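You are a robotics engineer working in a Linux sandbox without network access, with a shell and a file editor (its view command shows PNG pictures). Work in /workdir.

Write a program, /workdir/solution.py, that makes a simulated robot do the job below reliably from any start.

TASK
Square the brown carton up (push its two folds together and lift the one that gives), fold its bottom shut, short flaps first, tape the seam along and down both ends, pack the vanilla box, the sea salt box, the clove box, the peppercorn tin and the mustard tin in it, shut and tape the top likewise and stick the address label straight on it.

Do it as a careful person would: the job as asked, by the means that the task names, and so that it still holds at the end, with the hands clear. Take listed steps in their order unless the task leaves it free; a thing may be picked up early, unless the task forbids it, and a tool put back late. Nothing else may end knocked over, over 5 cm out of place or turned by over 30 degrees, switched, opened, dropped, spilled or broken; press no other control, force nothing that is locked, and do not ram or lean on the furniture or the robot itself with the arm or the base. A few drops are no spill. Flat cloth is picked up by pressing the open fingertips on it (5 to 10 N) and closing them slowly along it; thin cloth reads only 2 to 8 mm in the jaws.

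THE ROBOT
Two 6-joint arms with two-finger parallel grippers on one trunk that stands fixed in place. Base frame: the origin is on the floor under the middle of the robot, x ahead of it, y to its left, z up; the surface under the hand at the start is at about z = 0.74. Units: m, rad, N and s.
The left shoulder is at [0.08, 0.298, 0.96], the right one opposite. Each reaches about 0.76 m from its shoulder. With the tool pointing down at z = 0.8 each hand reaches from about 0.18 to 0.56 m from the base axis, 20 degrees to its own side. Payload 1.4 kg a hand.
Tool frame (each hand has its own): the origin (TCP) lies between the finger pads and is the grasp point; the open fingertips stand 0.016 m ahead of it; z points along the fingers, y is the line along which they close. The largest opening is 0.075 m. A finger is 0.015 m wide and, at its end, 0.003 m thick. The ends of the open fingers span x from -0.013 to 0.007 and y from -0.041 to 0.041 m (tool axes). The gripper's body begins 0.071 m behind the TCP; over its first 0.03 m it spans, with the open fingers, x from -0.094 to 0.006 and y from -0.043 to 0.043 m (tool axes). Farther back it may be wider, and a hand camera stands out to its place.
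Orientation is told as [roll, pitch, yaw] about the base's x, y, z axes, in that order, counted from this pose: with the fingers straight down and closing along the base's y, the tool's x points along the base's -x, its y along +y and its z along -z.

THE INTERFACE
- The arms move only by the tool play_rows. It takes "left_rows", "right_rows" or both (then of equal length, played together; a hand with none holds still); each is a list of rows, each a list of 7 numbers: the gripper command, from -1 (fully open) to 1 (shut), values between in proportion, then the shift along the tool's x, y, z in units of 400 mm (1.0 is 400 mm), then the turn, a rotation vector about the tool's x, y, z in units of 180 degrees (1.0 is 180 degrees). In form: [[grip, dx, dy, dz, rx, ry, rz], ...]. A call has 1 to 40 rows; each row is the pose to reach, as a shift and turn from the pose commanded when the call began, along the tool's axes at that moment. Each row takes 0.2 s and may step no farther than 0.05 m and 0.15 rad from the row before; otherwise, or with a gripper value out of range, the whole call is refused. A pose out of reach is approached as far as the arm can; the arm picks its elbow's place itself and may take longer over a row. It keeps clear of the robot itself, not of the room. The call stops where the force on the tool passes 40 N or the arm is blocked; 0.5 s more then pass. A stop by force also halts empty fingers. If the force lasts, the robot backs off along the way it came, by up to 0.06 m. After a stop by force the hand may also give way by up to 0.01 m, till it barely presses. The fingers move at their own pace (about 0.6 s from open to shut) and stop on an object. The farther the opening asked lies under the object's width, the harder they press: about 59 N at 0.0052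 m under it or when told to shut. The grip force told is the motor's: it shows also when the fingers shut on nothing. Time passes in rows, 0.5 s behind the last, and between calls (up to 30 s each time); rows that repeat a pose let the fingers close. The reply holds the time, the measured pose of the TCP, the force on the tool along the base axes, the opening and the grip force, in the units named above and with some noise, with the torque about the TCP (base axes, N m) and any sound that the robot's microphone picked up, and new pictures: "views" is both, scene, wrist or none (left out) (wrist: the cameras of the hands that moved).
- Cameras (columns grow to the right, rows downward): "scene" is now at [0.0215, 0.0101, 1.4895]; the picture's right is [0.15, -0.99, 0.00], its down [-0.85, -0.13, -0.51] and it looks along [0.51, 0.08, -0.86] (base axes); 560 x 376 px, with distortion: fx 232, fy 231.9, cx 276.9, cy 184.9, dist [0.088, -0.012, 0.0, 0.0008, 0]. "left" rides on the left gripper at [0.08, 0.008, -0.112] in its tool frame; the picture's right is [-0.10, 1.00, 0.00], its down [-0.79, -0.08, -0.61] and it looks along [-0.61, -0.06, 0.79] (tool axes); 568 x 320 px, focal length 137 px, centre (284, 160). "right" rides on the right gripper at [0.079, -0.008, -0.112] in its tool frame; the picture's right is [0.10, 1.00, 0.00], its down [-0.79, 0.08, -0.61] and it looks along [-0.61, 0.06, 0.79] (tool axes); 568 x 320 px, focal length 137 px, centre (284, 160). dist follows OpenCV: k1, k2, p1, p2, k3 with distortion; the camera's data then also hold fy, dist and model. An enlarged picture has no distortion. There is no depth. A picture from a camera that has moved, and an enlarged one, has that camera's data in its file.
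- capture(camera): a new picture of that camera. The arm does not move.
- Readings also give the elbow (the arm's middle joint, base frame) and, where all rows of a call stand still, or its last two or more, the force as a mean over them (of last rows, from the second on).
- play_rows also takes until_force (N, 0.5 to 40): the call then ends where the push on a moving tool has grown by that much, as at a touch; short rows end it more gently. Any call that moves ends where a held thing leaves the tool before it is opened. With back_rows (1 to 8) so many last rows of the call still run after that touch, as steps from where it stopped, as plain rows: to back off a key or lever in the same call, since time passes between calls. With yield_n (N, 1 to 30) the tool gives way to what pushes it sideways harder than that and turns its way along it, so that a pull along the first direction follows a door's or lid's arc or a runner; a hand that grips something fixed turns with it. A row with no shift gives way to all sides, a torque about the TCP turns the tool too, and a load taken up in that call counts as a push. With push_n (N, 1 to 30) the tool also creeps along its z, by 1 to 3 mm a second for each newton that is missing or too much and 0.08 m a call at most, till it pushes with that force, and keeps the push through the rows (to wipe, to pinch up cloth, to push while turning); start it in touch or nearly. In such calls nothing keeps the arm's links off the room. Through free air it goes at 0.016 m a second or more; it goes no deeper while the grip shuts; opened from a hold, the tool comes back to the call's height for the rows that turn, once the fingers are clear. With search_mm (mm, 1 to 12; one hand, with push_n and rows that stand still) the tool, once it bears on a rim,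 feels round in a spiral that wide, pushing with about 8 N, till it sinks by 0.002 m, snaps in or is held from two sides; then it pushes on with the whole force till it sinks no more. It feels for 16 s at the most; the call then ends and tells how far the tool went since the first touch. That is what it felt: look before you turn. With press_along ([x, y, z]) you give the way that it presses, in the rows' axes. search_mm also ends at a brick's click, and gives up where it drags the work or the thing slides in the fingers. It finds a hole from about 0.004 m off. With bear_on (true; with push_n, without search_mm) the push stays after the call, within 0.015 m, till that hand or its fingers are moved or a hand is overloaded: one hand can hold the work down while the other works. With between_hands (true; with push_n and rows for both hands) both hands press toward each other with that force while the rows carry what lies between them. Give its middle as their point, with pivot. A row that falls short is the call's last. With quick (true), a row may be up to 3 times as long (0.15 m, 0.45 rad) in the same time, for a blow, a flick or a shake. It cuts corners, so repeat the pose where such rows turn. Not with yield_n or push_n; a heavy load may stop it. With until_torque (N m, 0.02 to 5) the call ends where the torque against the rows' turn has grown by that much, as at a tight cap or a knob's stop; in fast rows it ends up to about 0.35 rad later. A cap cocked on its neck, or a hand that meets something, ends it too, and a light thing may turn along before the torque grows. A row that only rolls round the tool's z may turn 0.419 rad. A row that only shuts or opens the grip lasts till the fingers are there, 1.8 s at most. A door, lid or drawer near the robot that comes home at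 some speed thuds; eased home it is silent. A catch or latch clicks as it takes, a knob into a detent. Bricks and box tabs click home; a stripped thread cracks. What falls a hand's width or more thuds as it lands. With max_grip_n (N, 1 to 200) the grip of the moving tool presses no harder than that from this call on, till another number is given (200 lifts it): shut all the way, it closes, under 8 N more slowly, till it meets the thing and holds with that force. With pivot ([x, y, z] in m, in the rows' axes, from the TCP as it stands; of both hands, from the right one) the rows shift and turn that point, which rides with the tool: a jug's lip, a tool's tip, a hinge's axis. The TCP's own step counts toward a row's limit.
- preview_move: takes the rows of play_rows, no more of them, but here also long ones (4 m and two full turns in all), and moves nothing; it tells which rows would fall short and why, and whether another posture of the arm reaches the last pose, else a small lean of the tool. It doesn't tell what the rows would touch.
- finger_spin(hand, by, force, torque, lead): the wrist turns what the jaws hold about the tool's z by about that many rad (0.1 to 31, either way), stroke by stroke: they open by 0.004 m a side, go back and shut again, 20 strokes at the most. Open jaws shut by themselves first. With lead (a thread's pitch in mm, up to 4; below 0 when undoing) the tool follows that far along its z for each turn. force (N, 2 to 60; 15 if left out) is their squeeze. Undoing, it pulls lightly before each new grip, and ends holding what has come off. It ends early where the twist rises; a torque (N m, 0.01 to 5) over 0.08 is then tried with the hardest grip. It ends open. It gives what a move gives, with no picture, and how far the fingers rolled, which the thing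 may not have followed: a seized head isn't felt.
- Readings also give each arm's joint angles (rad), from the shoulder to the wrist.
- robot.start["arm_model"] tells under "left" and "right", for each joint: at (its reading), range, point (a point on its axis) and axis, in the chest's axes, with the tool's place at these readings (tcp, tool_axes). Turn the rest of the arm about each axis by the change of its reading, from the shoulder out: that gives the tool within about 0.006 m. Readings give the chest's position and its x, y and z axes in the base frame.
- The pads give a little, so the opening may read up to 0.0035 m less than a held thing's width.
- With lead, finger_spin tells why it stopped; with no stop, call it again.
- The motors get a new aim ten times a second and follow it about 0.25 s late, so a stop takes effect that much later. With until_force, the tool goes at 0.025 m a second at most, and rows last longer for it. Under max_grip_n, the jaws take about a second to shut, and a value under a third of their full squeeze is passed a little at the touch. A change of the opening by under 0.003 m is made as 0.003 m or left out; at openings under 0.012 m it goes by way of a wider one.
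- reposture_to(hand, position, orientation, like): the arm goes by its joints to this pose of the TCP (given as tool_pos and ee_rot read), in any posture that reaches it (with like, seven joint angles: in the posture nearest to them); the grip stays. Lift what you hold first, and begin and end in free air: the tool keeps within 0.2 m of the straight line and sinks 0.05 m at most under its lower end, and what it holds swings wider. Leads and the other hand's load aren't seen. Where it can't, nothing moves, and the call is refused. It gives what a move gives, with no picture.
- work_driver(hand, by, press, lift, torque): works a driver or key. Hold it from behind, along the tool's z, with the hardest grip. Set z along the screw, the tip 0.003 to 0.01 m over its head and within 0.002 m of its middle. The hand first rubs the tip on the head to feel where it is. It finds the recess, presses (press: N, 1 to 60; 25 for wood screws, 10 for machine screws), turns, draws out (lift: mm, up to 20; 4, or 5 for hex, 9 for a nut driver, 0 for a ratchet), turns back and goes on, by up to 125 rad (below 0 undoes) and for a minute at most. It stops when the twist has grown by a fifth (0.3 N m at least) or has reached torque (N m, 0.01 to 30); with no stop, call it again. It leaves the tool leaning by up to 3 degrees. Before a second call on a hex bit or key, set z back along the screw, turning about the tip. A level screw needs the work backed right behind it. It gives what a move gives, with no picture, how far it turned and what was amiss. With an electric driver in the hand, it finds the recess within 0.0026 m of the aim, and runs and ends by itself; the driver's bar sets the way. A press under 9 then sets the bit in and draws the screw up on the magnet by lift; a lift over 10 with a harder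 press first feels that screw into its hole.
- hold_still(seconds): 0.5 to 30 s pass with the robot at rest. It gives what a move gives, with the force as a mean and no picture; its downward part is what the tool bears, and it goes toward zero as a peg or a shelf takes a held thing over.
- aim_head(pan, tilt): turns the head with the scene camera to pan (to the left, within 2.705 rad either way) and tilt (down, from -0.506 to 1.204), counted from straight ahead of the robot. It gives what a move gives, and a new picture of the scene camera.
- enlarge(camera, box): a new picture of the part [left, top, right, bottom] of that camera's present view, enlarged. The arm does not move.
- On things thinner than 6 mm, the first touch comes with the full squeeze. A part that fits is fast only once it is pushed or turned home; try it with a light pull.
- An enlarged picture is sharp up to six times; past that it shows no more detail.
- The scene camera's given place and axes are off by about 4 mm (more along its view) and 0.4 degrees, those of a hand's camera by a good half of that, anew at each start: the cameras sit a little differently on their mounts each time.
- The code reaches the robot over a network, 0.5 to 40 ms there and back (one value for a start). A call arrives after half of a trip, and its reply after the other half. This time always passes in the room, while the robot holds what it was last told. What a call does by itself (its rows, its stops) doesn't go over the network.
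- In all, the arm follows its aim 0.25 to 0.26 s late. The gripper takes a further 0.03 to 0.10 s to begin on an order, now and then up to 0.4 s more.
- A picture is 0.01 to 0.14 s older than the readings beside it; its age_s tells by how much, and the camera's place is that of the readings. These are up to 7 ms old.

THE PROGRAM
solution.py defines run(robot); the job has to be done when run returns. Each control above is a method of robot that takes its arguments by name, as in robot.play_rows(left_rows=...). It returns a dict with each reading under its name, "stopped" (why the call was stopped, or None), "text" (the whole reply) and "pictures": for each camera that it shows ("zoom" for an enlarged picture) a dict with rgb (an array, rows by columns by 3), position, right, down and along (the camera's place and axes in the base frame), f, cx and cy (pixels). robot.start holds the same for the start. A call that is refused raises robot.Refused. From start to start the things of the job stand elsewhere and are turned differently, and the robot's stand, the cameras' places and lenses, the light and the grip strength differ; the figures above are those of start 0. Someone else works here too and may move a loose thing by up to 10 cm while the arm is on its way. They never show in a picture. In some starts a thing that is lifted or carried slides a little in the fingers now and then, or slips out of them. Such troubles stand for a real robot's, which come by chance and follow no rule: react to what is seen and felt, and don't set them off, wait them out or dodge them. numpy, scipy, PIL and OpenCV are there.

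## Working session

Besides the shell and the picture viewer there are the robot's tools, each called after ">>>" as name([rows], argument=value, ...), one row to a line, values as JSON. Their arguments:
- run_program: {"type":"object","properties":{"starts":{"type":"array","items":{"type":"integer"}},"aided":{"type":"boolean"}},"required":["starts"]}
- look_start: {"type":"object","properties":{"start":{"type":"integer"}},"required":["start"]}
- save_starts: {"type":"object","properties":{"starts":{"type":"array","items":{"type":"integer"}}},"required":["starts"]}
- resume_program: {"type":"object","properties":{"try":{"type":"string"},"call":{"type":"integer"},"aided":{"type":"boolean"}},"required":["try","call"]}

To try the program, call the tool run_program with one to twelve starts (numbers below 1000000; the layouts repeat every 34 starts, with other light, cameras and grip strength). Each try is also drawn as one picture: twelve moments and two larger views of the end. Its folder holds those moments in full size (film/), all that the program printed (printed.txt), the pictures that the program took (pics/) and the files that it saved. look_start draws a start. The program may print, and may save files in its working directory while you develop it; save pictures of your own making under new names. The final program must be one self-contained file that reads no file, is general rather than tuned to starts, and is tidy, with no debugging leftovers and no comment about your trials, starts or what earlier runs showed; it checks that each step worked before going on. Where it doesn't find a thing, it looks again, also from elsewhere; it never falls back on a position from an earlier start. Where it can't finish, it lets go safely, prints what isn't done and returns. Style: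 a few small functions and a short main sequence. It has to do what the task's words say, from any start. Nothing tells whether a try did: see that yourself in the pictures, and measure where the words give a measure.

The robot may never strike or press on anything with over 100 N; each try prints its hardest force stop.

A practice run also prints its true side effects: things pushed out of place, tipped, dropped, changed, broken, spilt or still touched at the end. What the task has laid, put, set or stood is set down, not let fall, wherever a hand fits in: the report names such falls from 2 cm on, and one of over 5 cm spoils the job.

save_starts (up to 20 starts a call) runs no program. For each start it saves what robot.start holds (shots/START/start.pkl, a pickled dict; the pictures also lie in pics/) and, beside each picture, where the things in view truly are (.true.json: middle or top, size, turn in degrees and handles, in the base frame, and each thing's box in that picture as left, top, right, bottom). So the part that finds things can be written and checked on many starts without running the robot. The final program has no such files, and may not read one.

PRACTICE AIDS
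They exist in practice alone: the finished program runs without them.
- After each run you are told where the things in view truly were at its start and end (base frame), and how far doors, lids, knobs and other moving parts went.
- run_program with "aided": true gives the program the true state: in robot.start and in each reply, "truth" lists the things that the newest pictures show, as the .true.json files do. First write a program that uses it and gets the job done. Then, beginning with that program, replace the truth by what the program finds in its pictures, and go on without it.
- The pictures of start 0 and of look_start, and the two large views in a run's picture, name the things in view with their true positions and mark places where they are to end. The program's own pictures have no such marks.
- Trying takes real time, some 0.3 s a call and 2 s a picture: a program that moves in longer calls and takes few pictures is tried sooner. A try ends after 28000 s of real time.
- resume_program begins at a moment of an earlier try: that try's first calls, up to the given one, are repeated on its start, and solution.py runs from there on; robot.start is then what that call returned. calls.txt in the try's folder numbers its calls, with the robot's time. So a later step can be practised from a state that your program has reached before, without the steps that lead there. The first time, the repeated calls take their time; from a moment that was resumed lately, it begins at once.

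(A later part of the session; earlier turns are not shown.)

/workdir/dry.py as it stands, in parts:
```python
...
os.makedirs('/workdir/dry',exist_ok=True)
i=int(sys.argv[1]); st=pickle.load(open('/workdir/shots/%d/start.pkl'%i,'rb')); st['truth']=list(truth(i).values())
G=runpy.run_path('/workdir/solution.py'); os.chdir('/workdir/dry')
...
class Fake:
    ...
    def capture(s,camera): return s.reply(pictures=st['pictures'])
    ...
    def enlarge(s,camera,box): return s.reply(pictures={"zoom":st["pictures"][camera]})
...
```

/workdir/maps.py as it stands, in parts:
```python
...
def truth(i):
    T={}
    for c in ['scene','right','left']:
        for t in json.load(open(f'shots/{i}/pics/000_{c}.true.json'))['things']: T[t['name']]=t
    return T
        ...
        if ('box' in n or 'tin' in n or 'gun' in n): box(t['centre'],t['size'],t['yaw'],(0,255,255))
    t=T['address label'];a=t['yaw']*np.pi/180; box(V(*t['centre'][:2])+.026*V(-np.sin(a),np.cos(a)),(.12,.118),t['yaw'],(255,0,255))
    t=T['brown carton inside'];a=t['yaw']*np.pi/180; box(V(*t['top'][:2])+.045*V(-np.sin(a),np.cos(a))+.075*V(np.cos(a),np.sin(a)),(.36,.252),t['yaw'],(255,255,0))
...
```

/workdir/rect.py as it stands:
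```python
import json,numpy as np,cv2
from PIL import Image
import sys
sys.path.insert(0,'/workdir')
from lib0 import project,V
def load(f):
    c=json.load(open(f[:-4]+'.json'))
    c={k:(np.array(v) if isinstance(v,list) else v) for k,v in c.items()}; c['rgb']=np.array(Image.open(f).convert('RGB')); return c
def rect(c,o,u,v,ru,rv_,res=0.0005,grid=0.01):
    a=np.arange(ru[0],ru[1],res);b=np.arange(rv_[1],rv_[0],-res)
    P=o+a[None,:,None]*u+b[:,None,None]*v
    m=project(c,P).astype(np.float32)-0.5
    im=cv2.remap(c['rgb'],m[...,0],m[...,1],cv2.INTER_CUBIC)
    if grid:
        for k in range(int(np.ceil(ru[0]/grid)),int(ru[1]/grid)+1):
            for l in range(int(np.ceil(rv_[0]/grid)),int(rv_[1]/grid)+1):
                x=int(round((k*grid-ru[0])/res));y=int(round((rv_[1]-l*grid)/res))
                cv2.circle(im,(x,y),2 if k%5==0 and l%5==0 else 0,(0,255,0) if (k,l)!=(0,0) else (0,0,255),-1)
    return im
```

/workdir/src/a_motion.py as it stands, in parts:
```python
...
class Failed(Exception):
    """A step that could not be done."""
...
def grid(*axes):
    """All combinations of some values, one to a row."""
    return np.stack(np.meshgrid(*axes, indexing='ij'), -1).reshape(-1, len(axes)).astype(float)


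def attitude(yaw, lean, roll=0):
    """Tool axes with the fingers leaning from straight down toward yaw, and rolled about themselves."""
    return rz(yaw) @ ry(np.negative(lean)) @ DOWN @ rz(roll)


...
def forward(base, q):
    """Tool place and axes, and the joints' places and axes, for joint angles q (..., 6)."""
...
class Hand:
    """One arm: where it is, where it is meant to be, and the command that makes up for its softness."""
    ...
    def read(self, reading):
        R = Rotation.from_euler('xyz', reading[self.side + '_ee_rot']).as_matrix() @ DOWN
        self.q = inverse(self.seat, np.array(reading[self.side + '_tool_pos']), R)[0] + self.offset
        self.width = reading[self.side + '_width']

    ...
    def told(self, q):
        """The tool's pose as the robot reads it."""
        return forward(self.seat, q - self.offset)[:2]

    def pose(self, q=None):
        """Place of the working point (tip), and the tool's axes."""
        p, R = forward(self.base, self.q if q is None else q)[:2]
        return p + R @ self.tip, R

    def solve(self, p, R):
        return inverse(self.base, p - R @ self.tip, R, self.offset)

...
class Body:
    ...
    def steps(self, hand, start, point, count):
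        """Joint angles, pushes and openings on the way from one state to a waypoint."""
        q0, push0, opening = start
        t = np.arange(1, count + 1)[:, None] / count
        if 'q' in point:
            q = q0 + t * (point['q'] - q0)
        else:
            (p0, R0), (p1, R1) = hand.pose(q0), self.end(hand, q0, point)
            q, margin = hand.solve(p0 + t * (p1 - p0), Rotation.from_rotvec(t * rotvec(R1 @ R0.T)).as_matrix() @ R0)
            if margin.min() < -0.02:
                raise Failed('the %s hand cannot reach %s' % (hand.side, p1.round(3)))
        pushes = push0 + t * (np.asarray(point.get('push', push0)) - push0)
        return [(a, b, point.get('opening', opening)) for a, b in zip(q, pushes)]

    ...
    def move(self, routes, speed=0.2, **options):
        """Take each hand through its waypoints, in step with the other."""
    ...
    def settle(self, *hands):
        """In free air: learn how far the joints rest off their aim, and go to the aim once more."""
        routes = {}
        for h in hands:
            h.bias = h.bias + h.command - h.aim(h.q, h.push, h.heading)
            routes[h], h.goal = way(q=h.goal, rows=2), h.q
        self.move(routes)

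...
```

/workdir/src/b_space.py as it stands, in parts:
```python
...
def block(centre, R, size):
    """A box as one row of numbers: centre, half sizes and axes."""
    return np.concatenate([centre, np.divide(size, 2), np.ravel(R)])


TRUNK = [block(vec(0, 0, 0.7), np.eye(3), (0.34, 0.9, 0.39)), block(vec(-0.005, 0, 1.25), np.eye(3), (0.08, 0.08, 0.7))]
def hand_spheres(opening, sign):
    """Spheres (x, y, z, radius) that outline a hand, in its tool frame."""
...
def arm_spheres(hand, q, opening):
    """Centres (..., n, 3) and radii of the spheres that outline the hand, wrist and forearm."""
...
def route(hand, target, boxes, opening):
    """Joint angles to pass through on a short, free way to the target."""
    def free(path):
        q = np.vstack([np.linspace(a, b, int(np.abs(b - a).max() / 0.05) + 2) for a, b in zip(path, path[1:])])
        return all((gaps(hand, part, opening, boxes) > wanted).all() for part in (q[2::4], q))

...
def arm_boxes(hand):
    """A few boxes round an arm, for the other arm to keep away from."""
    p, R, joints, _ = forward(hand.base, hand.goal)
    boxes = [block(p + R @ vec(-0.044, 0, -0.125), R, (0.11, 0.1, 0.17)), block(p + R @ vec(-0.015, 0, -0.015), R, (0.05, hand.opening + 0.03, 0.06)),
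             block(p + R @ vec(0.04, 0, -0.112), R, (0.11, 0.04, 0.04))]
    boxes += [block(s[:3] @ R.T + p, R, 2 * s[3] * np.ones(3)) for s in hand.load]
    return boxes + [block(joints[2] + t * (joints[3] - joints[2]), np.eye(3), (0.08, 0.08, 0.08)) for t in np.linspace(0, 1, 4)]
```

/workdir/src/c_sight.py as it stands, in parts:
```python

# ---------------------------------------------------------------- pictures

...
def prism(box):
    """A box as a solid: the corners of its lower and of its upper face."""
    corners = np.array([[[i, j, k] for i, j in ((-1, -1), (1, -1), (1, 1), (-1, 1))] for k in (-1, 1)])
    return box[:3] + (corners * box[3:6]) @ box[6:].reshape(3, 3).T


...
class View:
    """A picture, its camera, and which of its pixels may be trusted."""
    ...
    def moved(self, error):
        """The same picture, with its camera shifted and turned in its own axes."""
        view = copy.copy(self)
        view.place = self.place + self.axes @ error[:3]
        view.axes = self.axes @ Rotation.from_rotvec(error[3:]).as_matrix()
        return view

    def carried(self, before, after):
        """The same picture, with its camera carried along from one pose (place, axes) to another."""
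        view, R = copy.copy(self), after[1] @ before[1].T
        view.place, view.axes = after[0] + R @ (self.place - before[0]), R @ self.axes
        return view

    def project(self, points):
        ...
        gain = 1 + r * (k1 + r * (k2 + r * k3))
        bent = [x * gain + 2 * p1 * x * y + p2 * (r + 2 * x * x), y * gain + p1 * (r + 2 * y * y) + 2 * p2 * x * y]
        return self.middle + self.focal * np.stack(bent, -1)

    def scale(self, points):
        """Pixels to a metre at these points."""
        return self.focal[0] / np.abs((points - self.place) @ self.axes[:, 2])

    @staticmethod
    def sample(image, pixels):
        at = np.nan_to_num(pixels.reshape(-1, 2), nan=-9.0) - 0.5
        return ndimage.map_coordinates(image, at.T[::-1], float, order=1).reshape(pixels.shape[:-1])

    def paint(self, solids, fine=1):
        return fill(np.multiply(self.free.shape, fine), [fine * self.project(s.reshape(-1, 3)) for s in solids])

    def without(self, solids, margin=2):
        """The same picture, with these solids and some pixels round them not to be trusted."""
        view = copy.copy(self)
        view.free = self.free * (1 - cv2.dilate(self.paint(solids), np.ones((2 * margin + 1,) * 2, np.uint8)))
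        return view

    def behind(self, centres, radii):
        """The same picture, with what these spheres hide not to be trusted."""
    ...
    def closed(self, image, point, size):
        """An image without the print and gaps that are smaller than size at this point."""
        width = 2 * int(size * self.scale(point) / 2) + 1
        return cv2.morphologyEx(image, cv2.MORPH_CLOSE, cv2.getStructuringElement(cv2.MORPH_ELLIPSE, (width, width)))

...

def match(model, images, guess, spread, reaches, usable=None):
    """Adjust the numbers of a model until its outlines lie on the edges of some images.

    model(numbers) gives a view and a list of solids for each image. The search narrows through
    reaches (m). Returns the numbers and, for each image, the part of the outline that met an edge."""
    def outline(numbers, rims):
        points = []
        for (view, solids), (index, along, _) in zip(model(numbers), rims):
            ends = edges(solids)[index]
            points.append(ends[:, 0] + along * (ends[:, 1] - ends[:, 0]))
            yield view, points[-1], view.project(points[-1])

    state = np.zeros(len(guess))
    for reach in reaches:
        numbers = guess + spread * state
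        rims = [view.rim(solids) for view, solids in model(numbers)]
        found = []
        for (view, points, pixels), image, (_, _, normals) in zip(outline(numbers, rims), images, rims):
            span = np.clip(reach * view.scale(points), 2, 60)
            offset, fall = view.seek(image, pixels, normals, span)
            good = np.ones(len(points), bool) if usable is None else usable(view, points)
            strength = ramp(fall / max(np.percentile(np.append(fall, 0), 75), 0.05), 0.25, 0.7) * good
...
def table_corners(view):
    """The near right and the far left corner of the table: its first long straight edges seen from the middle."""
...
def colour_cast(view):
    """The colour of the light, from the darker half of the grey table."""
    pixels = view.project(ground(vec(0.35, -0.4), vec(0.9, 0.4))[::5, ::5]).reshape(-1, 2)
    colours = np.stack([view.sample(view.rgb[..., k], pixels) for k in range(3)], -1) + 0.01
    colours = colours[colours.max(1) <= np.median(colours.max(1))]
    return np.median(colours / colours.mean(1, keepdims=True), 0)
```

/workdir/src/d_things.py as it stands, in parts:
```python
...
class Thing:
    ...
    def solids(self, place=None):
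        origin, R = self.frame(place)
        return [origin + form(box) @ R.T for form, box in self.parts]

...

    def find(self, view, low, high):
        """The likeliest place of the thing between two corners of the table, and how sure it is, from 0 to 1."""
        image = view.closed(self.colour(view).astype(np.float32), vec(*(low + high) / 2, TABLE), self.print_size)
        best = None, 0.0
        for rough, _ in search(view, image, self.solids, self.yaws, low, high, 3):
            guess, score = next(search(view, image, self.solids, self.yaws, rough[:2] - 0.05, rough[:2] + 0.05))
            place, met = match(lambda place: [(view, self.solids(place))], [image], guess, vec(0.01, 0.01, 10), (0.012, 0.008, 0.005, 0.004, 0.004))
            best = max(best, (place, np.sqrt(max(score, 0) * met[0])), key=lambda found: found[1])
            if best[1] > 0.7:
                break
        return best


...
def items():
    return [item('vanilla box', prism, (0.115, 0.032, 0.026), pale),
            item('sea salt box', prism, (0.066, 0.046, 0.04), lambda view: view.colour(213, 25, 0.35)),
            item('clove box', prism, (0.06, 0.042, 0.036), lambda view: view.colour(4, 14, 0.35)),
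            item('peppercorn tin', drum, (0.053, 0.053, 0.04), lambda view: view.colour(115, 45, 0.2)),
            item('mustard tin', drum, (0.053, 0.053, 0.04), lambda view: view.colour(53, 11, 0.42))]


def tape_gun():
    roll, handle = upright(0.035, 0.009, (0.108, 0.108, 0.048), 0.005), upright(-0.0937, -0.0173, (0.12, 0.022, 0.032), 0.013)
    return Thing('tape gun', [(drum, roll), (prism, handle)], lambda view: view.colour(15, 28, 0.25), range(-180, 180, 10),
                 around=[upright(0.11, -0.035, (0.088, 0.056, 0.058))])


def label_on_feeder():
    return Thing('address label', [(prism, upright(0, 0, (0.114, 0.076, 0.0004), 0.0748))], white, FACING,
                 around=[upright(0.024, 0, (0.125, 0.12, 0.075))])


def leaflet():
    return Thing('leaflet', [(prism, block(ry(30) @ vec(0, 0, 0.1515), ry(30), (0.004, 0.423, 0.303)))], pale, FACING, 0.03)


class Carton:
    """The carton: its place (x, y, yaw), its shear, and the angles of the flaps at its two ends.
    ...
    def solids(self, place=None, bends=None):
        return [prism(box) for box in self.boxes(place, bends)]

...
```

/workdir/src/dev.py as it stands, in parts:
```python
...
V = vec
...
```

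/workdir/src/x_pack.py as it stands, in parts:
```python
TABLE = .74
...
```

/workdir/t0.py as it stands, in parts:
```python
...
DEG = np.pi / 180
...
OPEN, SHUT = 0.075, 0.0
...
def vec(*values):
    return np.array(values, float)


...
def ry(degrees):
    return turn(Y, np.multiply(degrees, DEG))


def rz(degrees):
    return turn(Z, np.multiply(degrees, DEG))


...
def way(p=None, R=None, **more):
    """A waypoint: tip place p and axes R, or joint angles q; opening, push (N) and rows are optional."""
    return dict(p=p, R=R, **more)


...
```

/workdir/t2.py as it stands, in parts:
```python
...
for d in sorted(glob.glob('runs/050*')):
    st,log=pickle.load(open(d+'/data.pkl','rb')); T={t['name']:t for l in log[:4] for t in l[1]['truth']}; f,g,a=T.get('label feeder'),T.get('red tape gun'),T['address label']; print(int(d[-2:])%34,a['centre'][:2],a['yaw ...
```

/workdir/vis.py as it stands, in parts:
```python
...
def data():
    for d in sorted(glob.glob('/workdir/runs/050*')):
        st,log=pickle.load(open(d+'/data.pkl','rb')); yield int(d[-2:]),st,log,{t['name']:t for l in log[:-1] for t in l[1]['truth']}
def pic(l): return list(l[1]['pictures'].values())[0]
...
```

```bash
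cd /workdir && cat > src/e_bench.py <<'E'


# ---------------------------------------------------------------- the robot at its bench

DECK = [prism(TRUNK[0])]
CAMERA = vec(0.08, 0, -0.112), ry(-37.7)


class Bench(Body):
    """The robot with its cameras, and what it knows of the table."""

    def __init__(self, robot):
        super().__init__(robot)
        self.carton, self.items, self.gun, self.label, self.leaflet = Carton(), items(), tape_gun(), label_on_feeder(), leaflet()
        self.errors = {camera: np.zeros(6) for camera in ('scene', 'left', 'right')}
        self.scene, self.cast = None, 1.0
        self.low, self.high = vec(0.19, -0.8), vec(0.9, 0.8)

    def things(self, *but):
        return [t for t in (self.leaflet, self.carton, self.gun, self.label, *self.items) if t.place is not None and t not in but]

    def boxes(self, *but):
        """The table and what is on it, as obstacles."""
        table = block(vec(0.6, 0, TABLE - 0.05), np.eye(3), (1.2, 2, 0.1))
        return [table] + [box for thing in self.things(*but) for box in thing.boxes()]

    def travel(self, hand, point, boxes=None, speed=0.25):
        """Bring a hand through free air to a waypoint."""
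        target, margin = (point['q'], 0) if 'q' in point else hand.solve(point['p'], point['R'])
        if margin < 0:
            raise Failed('the %s hand cannot reach %s' % (hand.side, point['p'].round(3)))
        opening = point.get('opening', hand.opening)
        boxes = (self.boxes() if boxes is None else boxes) + arm_boxes(self.hands[hand is self.left]) + TRUNK
        for last in (False, True):
            try:
                return self.move({hand: [way(q=q, opening=opening) for q in route(hand, target, boxes, max(opening, hand.opening))]}, speed)
            except Stopped:
                if last or len(hand.load):
                    raise

    def approach(self, points, boxes=None):
        """Bring hands to waypoints, one after the other, and exactly there."""
        for hand, point in points.items():
            self.travel(hand, point, boxes)
        self.settle(*points)

    def park(self, *hands, wide=False):
        """Take hands to their own sides, out of sight of the carton or, if wide, of the whole table."""
        for hand in hands or self.hands:
            hand.tip = np.zeros(3)
            place = vec(0.25, 0.45 * hand.sign, 1.1) if wide else vec(0.31, 0.3 * hand.sign, 1.05)
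            if np.linalg.norm(hand.pose()[0] - place) > 0.02:
                self.travel(hand, way(place, attitude(30 * hand.sign * wide, 45)))

    def unhidden(self, view):
        """A view without what the robot itself hides."""
        for hand in self.hands:
            centres, radii = arm_spheres(hand, hand.q, hand.width)
            apart = np.linalg.norm(centres - view.place, axis=1) > radii + 0.06
            view = view.behind(centres[apart], radii[apart] + 0.006)
        return view.without(DECK)

    def zoom(self, points):
        """An enlarged scene picture that holds these points."""
        pixels, size = self.scene.moved(self.errors['scene']).project(points.reshape(-1, 3)), vec(*self.scene.free.shape[::-1])
        low, high = np.nanmin(pixels, 0), np.nanmax(pixels, 0)
        half = size * np.clip(((high - low) / size).max(), 1 / 6, 1) / 2
        middle = np.clip((low + high) / 2, half, size - half)
        reply = self.robot.enlarge(camera='scene', box=np.concatenate([middle - half, middle + half]).round().astype(int).tolist())
        return self.unhidden(View(reply['pictures']['zoom'], self.cast).moved(self.errors['scene']))

    def glance(self, hand):
        """A picture from a hand's camera."""
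        view = View(self.robot.capture(camera=hand.side)['pictures'][hand.side], self.cast)
        return self.unhidden(view.carried(hand.told(hand.q), forward(hand.base, hand.q)[:2]).moved(self.errors[hand.side]))

    def alone(self, view, thing):
        """A view without the other things."""
        return view.without([solid for other in self.things(thing) for solid in other.outline()], 1)

    def views(self):
        """Views of the whole table: first its two halves, then from the hands."""
        self.park(wide=True)
        yield self.zoom(grid((0.2, 0.78), (-0.17, 0.62), [0.76]))
        yield self.zoom(grid((0.22, 0.85), (-0.68, -0.02), [0.76]))
        yield self.zoom(grid((0.18, 0.95), (-0.7, 0.7), [0.76]))
        for hand in self.hands:
            self.travel(hand, way(vec(0.42, 0.2 * hand.sign, 1.05), attitude(0, 50)))
            view = self.glance(hand)
            self.park(hand, wide=True)
            yield view

    def seek(self, things):
        """Look all over the table for some things, till each is surely found."""
        sure = {thing: 0.0 for thing in things}
        for thing in things:
            thing.place = None
        for count, view in enumerate(self.views()):
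            for thing in things:
                place, quality = thing.find(self.alone(view, thing), self.low, self.high) if sure[thing] < 0.6 else (None, 0)
                if quality > max(sure[thing], thing.least):
                    thing.place, sure[thing] = place, quality
            if min(sure.values()) > (0 if count else 0.6):
                return
        raise Failed('cannot find the ' + ' and the '.join(thing.name for thing in things if not sure[thing]))
E
python - <<'E'
import re
s=open('/workdir/src/d_things.py').read()
s=s.replace('''    def find(self''','''    def outline(self):
        return self.solids() + [prism(box) for box in self.boxes()[len(self.parts):]]

    def image(self, view, near):
        return view.closed(self.colour(view).astype(np.float32), vec(*near[:2], TABLE), self.print_size)

    def find(self''').replace("image = view.closed(self.colour(view).astype(np.float32), vec(*(low + high) / 2, TABLE), self.print_size)","image = self.image(view, (low + high) / 2)")
s=s.replace('''    @staticmethod
    def colour(view):''','''    def outline(self):
        return self.solids()

    @staticmethod
    def warmth(view):
        return view.rgb[..., 0] - view.rgb[..., 2]

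    @staticmethod
    def colour(view):''')
open('/workdir/src/d_things.py','w').write(s)
s=open('/workdir/src/c_sight.py').read()
s=s.replace("width = 2 * int(size * self.scale(point) / 2) + 1","width = 2 * int(min(size * self.scale(point), 30) / 2) + 1")
open('/workdir/src/c_sight.py','w').write(s)
E
cat > t.py <<'E'
from vis import *
import sys
def cal(n,st,log,T,mode):
    bal=colour_cast(View(pic(log[0]))); vi,vt,vc=[View(pic(l),bal).without(DECK) for l in log[1:4]]
    c=Carton(); t=T['brown carton inside']; tp=V(*(V(*t['top'])+rz(t['yaw']+90)@V(.045,0,0))[:2],t['yaw']+90); c.place=tp
    hs={s:Hand(s,st) for s in('left','right')}; shots=[(None,None,w) for w in (vi,vt,vc)]; ths=items()[1:]+[label_on_feeder()]
    for th in ths: t=T[th.name]; th.true=V(*t['centre'][:2],t['yaw']+90*('label' in th.name)); th.place=th.true+0
    for l in log[4:-1]:
        h=hs[l[0]]; q=l[2][l[0]=='right']; p,R=forward(h.seat,q)[:2]; sp=hand_spheres(OPEN,h.sign); sp=sp[sp[:,2]>-.09]
        shots.append((h,q,View(pic(l),bal).behind(p+sp[:,:3]@R.T,sp[:,3]+.006).without(DECK)))
    def views(x):
        for h,q,w in shots:
            if h is None: yield w.moved(x[:6]); continue
            e=x[6:21] if h.sign>0 else x[21:36]
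            yield w.carried(forward(h.seat,q)[:2],forward(h.seat+e[:3],q+e[3:9])[:2]).moved(e[9:])
    arm=np.r_[[.006]*3,[.4*DEG]*3,[1.9*DEG]*3,[.0023]*3,[.23*DEG]*3]; spread=np.r_[.003,.003,.006,[.4*DEG]*3,arm,arm]; x=np.zeros(36+18); x[36:]=np.r_[tp,*[t.place for t in ths]]
    for things,reaches in (([c],(.04,.025,.016,.01)),([c]+ths,(.012,.008,.006,.004,.004))):
        def model(x):
            S=[t.solids(p) for t,p in zip(things,x[36:].reshape(-1,3))]; return [(w,s) for w in views(x) for s in S]
        ims=[c.warmth(w) if t is c else t.image(w,t.place) for _,_,w in shots for t in things]
        g=x.copy(); g[:36]=0
        x,met=match(model,ims,g,np.r_[spread,[.02,.02,5]*6],reaches,lambda v,p:(p[:,2]>.7475)|(p[:,2]<.7401)&(mode>0),start=x)
    met=met.reshape(len(shots),-1); P=x[36:].reshape(-1,3); off=P[0]-tp; er=[(p[:2]-(P[0,:2]+rz(off[2])[:2,:2]@(t.true[:2]-tp[:2])))*1e3 for p,t in zip(P[1:],ths)]
    er2=[]
    for th,p in zip(ths,P[1:]):
        w=(vt if 'label' in th.name else vi).moved(x[:6]); er2.append((match(lambda p:[(w,th.solids(p))],[th.image(w,p)],p,V(.01,.01,10),(.008,.004))[0]-p)[:2]*1e3)
    print(n,'met %.2f/%.2f'%(met[3:,0].min(),met[3:,0].mean()),'off',(off*V(1e3,1e3,1)).round(1),'chi %.0f'%((x[:36]/spread)**2).sum(),'L',(x[6:9]*1e3).round(0),(x[12:15]/DEG).round(1),'R',(x[21:24]*1e3).round(0),(x[27:30]/DEG).round(1),'things',np.round(er,0).ravel().astype(int),'scene-fit',np.abs(er2).max().round(1))
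for k,(n,st,log,T) in enumerate(data()):
    if k in eval(sys.argv[1]):
        for mode in eval(sys.argv[2]): t0=time.time(); M=cal(n,st,log,T,mode)
print(time.time()-t0)
E
python - <<'E'
s=open('/workdir/src/c_sight.py').read()
s=s.replace("reaches, usable=None):","reaches, usable=None, start=None):").replace("    state = np.zeros(len(guess))\n","    state = np.zeros(len(guess)) if start is None else (start - guess) / spread\n")
open('/workdir/src/c_sight.py','w').write(s)
E
(python t.py "(1,3,4)" "(1,)" > /tmp/a.txt &  python t.py "(7,8,10)" "(1,)"; wait; cat /tmp/a.txt)
```

```text
52 met 0.64/0.84 off [-8.7 -1.7  0.5] chi 21 L [ 8.  0. -6.] [ 3.1  0.4 -2.4] R [-1.  1.  1.] [ 2.2  1.3 -0.6] things [ 4 -3  4 -3  4 -3  0 -5 -3  3] scene-fit 0.5
53 met 0.74/0.89 off [ 3.8 -2.4 -0.1] chi 35 L [-10.   0.  -5.] [-3.3  1.5 -1. ] R [ 2.  3. -1.] [-0.  -1.  -1.1] things [ 1 -1 -1 -1  2 -1 -1 -2 -1  2] scene-fit 1.0
61 met 0.62/0.85 off [-3.8  2.5  0.3] chi 20 L [ 3.  3. -7.] [ 1.8 -1.4 -1.7] R [ 1.  1. -0.] [ 0.5 -0.9 -0.5] things [ 2  0 -2 -1  1 -2  2 -1 -3  0] scene-fit 1.6
6.7238929271698
36 met 0.65/0.85 off [-1.2  1.  -0.6] chi 35 L [-5.  4.  5.] [-1.2  0.8  1.2] R [-13.  -1.   1.] [-3.  -0.5  4.4] things [-2  1 -4  0 -2  1 -1  0  1  4] scene-fit 2.0
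39 met 0.00/0.78 off [ 8.  -1.2 -0.2] chi 41 L [-10.   1.  -0.] [-2.8 -2.4 -1.5] R [16. -1.  6.] [ 0.2 -0.7 -0.1] things [-4  0 -3 -2 -4  0 -4 -2  0  2] scene-fit 1.2
41 met 0.68/0.82 off [-4.7  1.  -0.2] chi 39 L [-1. -4. -2.] [0.2 0.2 3. ] R [10.  1. -2.] [2.9 0.3 1.4] things [ 3  1  3  0  0  0  3  0 -1  1] scene-fit 0.7
6.799354076385498
```

```bash
cd /workdir && (python t.py "(1,3,4)" "(0,)" > /tmp/a.txt &  python t.py "(7,8,10)" "(0,)"; wait; cat /tmp/a.txt)
cat > lay.py <<'E'
from vis import *
from maps import truth
import sys
L={}
for i in range(int(sys.argv[1]),34,2):
    st=pickle.load(open('shots/%d/start.pkl'%i,'rb')); T=truth(i); p=st['pictures']['scene']; v=View(p,colour_cast(View(p))).without(DECK)
    for s in ('left','right'):
        h=Hand(s,st); c,r=arm_spheres(h,h.q,OPEN); v=v.behind(c,r+.006)
    low,high=table_corners(v); d=dict(low=low,high=high)
    t=T['brown carton inside']; d['carton']=V(*(V(*t['top'])+rz(t['yaw']+90)@V(.045,0,0))[:2],t['yaw']+90)
    for th in items()+[label_on_feeder()]:
        t=T.get(th.name); d[th.name]=t and V(*t['centre'][:2],t['yaw']+90*('label' in th.name))
    t=T.get('red tape gun'); d['tape gun']=V(*t['centre'][:2],t['yaw']) if t else tape_gun().find(v,V(.3,-.65),V(.8,-.3))[0]
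    d['leaflet'],q=leaflet().find(v,V(.5,-.5),V(.95,.5)); L[i]=d
    print(i,np.r_[low,high[1]].round(2),'lf',d['leaflet'].round(2),round(q,2),'lab',d['address label'].round(2),'gun',d['tape gun'].round(2),bool(t),'C',d['carton'].round(2),[k for k in d if d[k] is None])
pickle.dump(L,open('/tmp/lay%s.pkl'%sys.argv[1],'wb'))
E
(python lay.py 0 > /tmp/a.txt & python lay.py 1 > /tmp/b.txt; wait; sort -n /tmp/a.txt /tmp/b.txt | tr -s ' ')
```

```text
52 met 0.77/0.90 off [-8.6 -3.   0.5] chi 22 L [ 9.  1. -6.] [ 3.1  0.4 -2.7] R [-1. -2.  0.] [ 2.3  1.3 -0.6] things [ 2 -7  3 -2  4 -7 -4 -7 -2  3] scene-fit 1.8
53 met 0.71/0.92 off [ 3.1 -2.5 -0. ] chi 32 L [-9.  1. -5.] [-3.1  1.5 -1.1] R [2. 2. 1.] [-0.1 -0.9 -0.8] things [ 1 -3  0 -1  2 -3 -1 -4 -1  2] scene-fit 0.8
61 met 0.83/0.94 off [-4.   0.9  0.3] chi 16 L [ 2.  1. -5.] [ 1.7 -1.3 -1.6] R [-0.  0. -0.] [ 0.4 -0.9 -0.3] things [ 2  1  1 -1  1  0  2  1 -3 -1] scene-fit 1.4
6.164784669876099
36 met 0.72/0.89 off [ 1.   2.2 -0.6] chi 29 L [-4.  1.  7.] [-1.2  0.7  1.3] R [-11.   1.   0.] [-2.9 -0.5  4.2] things [-1  0 -5 -1 -3 -1 -1 -4  0  3] scene-fit 1.1
39 met 0.00/0.84 off [-2.8 -0.3 -0.3] chi 45 L [-16.   0.   3.] [-3.  -2.5 -1.5] R [10. -2.  7.] [ 0.6 -0.9  0.1] things [-2 -3  1 -4 -3 -4 -3 -7  4  3] scene-fit 1.6
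41 met 0.92/0.98 off [-10.5   2.4  -0.1] chi 22 L [-4. -2. -1.] [ 0.6 -0.1  2.4] R [ 7.  0. -2.] [3.3 0.3 1.5] things [ 5 -3  6 -3  3 -3  6 -5  0  2] scene-fit 0.9
6.050671577453613
0 [ 0.3 -0.8 0.6] lf [ 0.69 0.25 -56.05] 0.19 lab [ 0.55 -0.28 0. ] gun [ 0.83 -0.63 -179.54] False C [0.43 0.07 0. ] []
1 [ 0.19 -0.62 0.48] lf [ 0.77 0.12 49.22] 0.22 lab [ 0.55 -0.25 5. ] gun [ 0.79 -0.63 -180.37] False C [ 0.28 0.08 11. ] []
2 [ 0.33 -0.64 0.53] lf [ 0.72 0.1 -5.32] 0.48 lab [ 0.68 -0.31 15. ] gun [ 0.67 -0.44 150.77] False C [0.46 0.04 5. ] []
3 [ 0.23 -0.8 0.53] lf [ 0.81 -0.04 63.35] 0.09 lab [ 0.46 -0.32 16. ] gun [ 0.37 -0.25 130.04] False C [ 0.37 -0. 14. ] []
4 [ 0.33 -0.6 0.58] lf [ 0.81 0.14 -15.46] 0.5 lab [ 0.68 -0.26 10. ] gun [ 0.71 -0.62 -183.28] False C [ 0.47 0.11 -5. ] []
5 [ 0.28 -0.61 0.58] lf [0.73 0.05 5.18] 0.55 lab [ 0.52 -0.25 4. ] gun [ 0.49 -0.44 15. ] True C [ 0.45 0.01 87. ] []
6 [ 0.19 -0.8 0.49] lf [ 0.79 0.03 25.93] 0.22 lab [ 0.52 -0.36 4. ] gun [ 0.33 -0.26 169.78] False C [ 0.33 -0.05 10. ] []
7 [ 0.24 -0.7 0.8 ] lf [ 0.8 -0. 29.93] 0.22 lab [ 0.59 -0.36 -13. ] gun [ 0.81 -0.69 -42.42] False C [ 0.39 -0.09 73. ] []
8 [ 0.29 -0.8 0.4 ] lf [ 0.82 0.06 57.06] 0.18 lab [ 0.6 -0.28 0. ] gun [ 0.78 -0.64 -41.48] False C [ 0.43 0.09 -5. ] []
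9 [ 0.19 -0.66 0.49] lf [ 0.83 0.25 -66.27] 0.16 lab [ 0.47 -0.3 3. ] gun [ 0.77 -0.67 -179.45] False C [ 0.34 0.04 18. ] []
10 [ 0.19 -0.55 0.64] lf [ 0.68 0.11 -7.42] 0.46 lab [ 0.4 -0.2 -7. ] gun [ 0.45 -0.38 -6. ] True C [ 0.44 0.12 -6. ] []
11 [ 0.22 -0.76 0.42] lf [ 0.68 -0.08 61.38] 0.2 lab [ 0.62 -0.41 -2. ] gun [ 0.42 -0.32 152.16] False C [ 0.46 -0.08 3. ] []
12 [ 0.29 -0.7 0.48] lf [ 0.78 -0.01 10.8 ] 0.54 lab [ 0.59 -0.27 -30. ] gun [ 0.56 -0.48 1. ] True C [ 0.42 -0.03 -8. ] []
13 [ 0.28 -0.64 0.54] lf [ 0.71 -0.01 -0.97] 0.35 lab [ 0.6 -0.32 0. ] gun [ 0.71 -0.66 -177.79] False C [0.48 0.02 0. ] []
14 [ 0.33 -0.8 0.44] lf [ 0.81 -0.08 8.22] 0.49 lab [ 0.6 -0.41 13. ] gun [ 0.28 -0.28 87.6 ] False C [ 0.51 -0.1 -22. ] []
15 [ 0.24 -0.64 0.54] lf [ 0.73 0.24 -64.14] 0.14 lab [ 0.54 -0.31 7. ] gun [ 0.83 -0.67 -174.7 ] False C [ 0.42 -0. 6. ] []
16 [ 0.19 -0.6 0.58] lf [ 0.69 0.04 17.93] 0.62 lab [ 0.61 -0.27 8. ] gun [ 0.37 -0.41 11. ] True C [ 0.39 0.02 -15. ] []
17 [ 0.28 -0.67 0.8 ] lf [ 0.8 0.07 -10.74] 0.48 lab [ 0.63 -0.3 10. ] gun [ 0.74 -0.69 -170.7 ] False C [ 0.41 0.01 15. ] []
18 [ 0.19 -0.56 0.63] lf [ 0.64 0.19 -9.88] 0.56 lab [ 0.45 -0.21 2. ] gun [ 0.46 -0.38 -11. ] True C [ 0.42 0.11 -42. ] []
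19 [ 0.24 -0.6 0.58] lf [ 0.64 0.17 -3.58] 0.52 lab [ 0.48 -0.27 6. ] gun [ 0.46 -0.42 -8. ] True C [ 0.4 0.11 -26. ] []
20 [ 0.29 -0.66 0.54] lf [ 0.81 0.07 30.5 ] 0.22 lab [ 0.64 -0.31 -12. ] gun [ 0.74 -0.7 -170.51] False C [ 0.42 0.1 17. ] []
21 [ 0.24 -0.63 0.52] lf [ 0.79 0.27 -62.77] 0.17 lab [ 0.55 -0.29 -6. ] gun [ 0.73 -0.67 -44.66] False C [ 0.37 -0. 9. ] []
22 [ 0.29 -0.54 0.64] lf [ 0.87 0.2 42.51] 0.17 lab [ 0.6 -0.18 -5. ] gun [ 0.76 -0.57 -54.69] False C [0.47 0.14 0. ] []
23 [ 0.24 -0.7 0.5 ] lf [ 0.73 0.21 -55.76] 0.2 lab [ 0.6 -0.36 -2. ] gun [ 0.37 -0.24 33.96] False C [ 0.52 -0.04 -4. ] []
24 [ 0.33 -0.55 0.47] lf [ 0.8 0.11 -6.06] 0.53 lab [ 0.67 -0.17 -2. ] gun [ 0.84 -0.53 0.5 ] False C [ 0.53 0.07 -19. ] []
25 [ 0.23 -0.72 0.4 ] lf [ 0.79 0.03 21.73] 0.23 lab [ 0.6 -0.34 1. ] gun [ 0.34 -0.26 153.57] False C [ 0.44 -0.03 -25. ] []
26 [ 0.28 -0.8 0.49] lf [0.71 0.05 1.04] 0.23 lab [ 0.59 -0.35 -4. ] gun [ 0.43 -0.44 164.55] False C [ 0.42 -0.02 5. ] []
27 [ 0.19 -0.73 0.44] lf [ 0.62 -0.1 0.03] 0.54 lab [ 0.5 -0.42 0. ] gun [ 0.39 -0.55 5. ] True C [ 0.32 -0.1 -2. ] []
28 [ 0.28 -0.53 0.53] lf [ 0.83 0.09 53.62] 0.19 lab [ 0.59 -0.21 -8. ] gun [ 0.66 -0.56 -178.58] False C [ 0.49 0.09 -32. ] []
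29 [ 0.24 -0.66 0.4 ] lf [ 0.8 0.27 -63.12] 0.2 lab [ 0.57 -0.31 -10. ] gun [ 0.67 -0.68 -178.54] False C [ 0.45 0.01 25. ] []
30 [ 0.28 -0.8 0.48] lf [ 0.72 -0.06 0.82] 0.51 lab [ 0.6 -0.38 0. ] gun [ 0.55 -0.51 132.39] False C [ 0.44 -0.01 0. ] []
31 [ 0.29 -0.56 0.63] lf [ 0.82 0.13 30.97] 0.2 lab [ 0.59 -0.2 -3. ] gun [ 0.84 -0.59 -55.51] False C [ 0.45 0.09 -8. ] []
32 [ 0.24 -0.65 0.51] lf [ 0.7 0.25 -61.59] 0.19 lab [ 0.66 -0.29 0. ] gun [ 0.67 -0.69 -55.3 ] False C [ 0.45 -0.01 -32. ] []
33 [ 0.19 -0.64 0.54] lf [0.6 0.08 1.45] 0.48 lab [ 0.55 -0.3 -5. ] gun [ 0.44 -0.44 -2. ] True C [ 0.42 -0.01 -18. ] []
```

```bash
cd /workdir && cat src/e5.py; cat mk.sh
ls runs | tail -40 | tr '\n' ' '; grep -v "^a[0-9]" runs/023*/printed.txt | tail -32 | cut -c1-150
```

```text
def run(robot):
    b = begin(robot); L, R = b.hands
    shift_item(b, L, 'peppercorn tin', (.47, .42))
    checkpoint(b, 'pre')
    square(b); checkpoint(b, 'sq')
    snap(b, 'a1', V(.44, -.03, .83))
    def over(ths, F=4):
        b.move({R: [way(corner(b, t), push=F*V(0, .2 - np.cos(t*DEG), -np.sin(t*DEG))) for t in ths]}); print(ths[-1], tr(b)); show(b, hs='R')
    over([92])
    b.move({L: [way(push=(0, 0, 0)), way(L.pose()[0] + V(0, .2, .12))]}); print(tr(b))
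    over(range(96, 125, 4))
    for t in (100, 80, 60): over([t + 10, t], 1)
    over(range(64, 153, 4))
    for t in (130, 110, 90, 70): over([t + 10, t], 1)
    snap(b, 'a2', V(.44, -.03, .83))
#!/bin/bash
cd /workdir/src; cat "$@" > ../solution.py; python -c "import ast;ast.parse(open('/workdir/solution.py').read())"
023_start30 024_start30 025_start30 026_start30 027_start30 028_start30 029_start30 030_start30 031_start30 032_start30 033_start30 034_start30 035_start30 036_start30 037_start30 038_start30 039_start30 040_start30 041_start30 042_start30 043_start30 044_start30 045_start30 046_start30 047_start30 048_start30 049_start30 049_start5 050_start35 050_start36 050_start37 050_start39 050_start41 050_start44 050_start48 050_start52 050_start53 050_start60 050_start61 050_start66 90 C[0.441,-0.006,0.743] y-90.0 t1 bw:88.9 lw:91.1 rw:91.1
C[0.44,-0.006,0.742] y-90.0 t0 bw:89.6 lw:90.4 rw:90.4
134 C[0.441,-0.003,0.742] y-90.0 t0 bw:45 lw:135 rw:135
CHECKPOINT o call 21 t=37
C[0.442,-0.001,0.742] y-91.0 t0 bw:45 lw:135 rw:135
106 C[0.442,-0.001,0.742] y-91.0 t0 bw:74 lw:106 rw:106
R off C[0.442,-0.001,0.742] y-91.0 t0 bw:87.6 lw:92.4 rw:92.4
C[0.442,-0.001,0.742] y-91.0 t0 bw:87.6 lw:92.4 rw:92.4
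C[0.442,-0.001,0.742] y-91.0 t0 bw:87.6 lw:92.4 rw:92.4
C[0.442,-0.001,0.742] y-91.0 t0 bw:87.6 lw:92.4 rw:92.4
```

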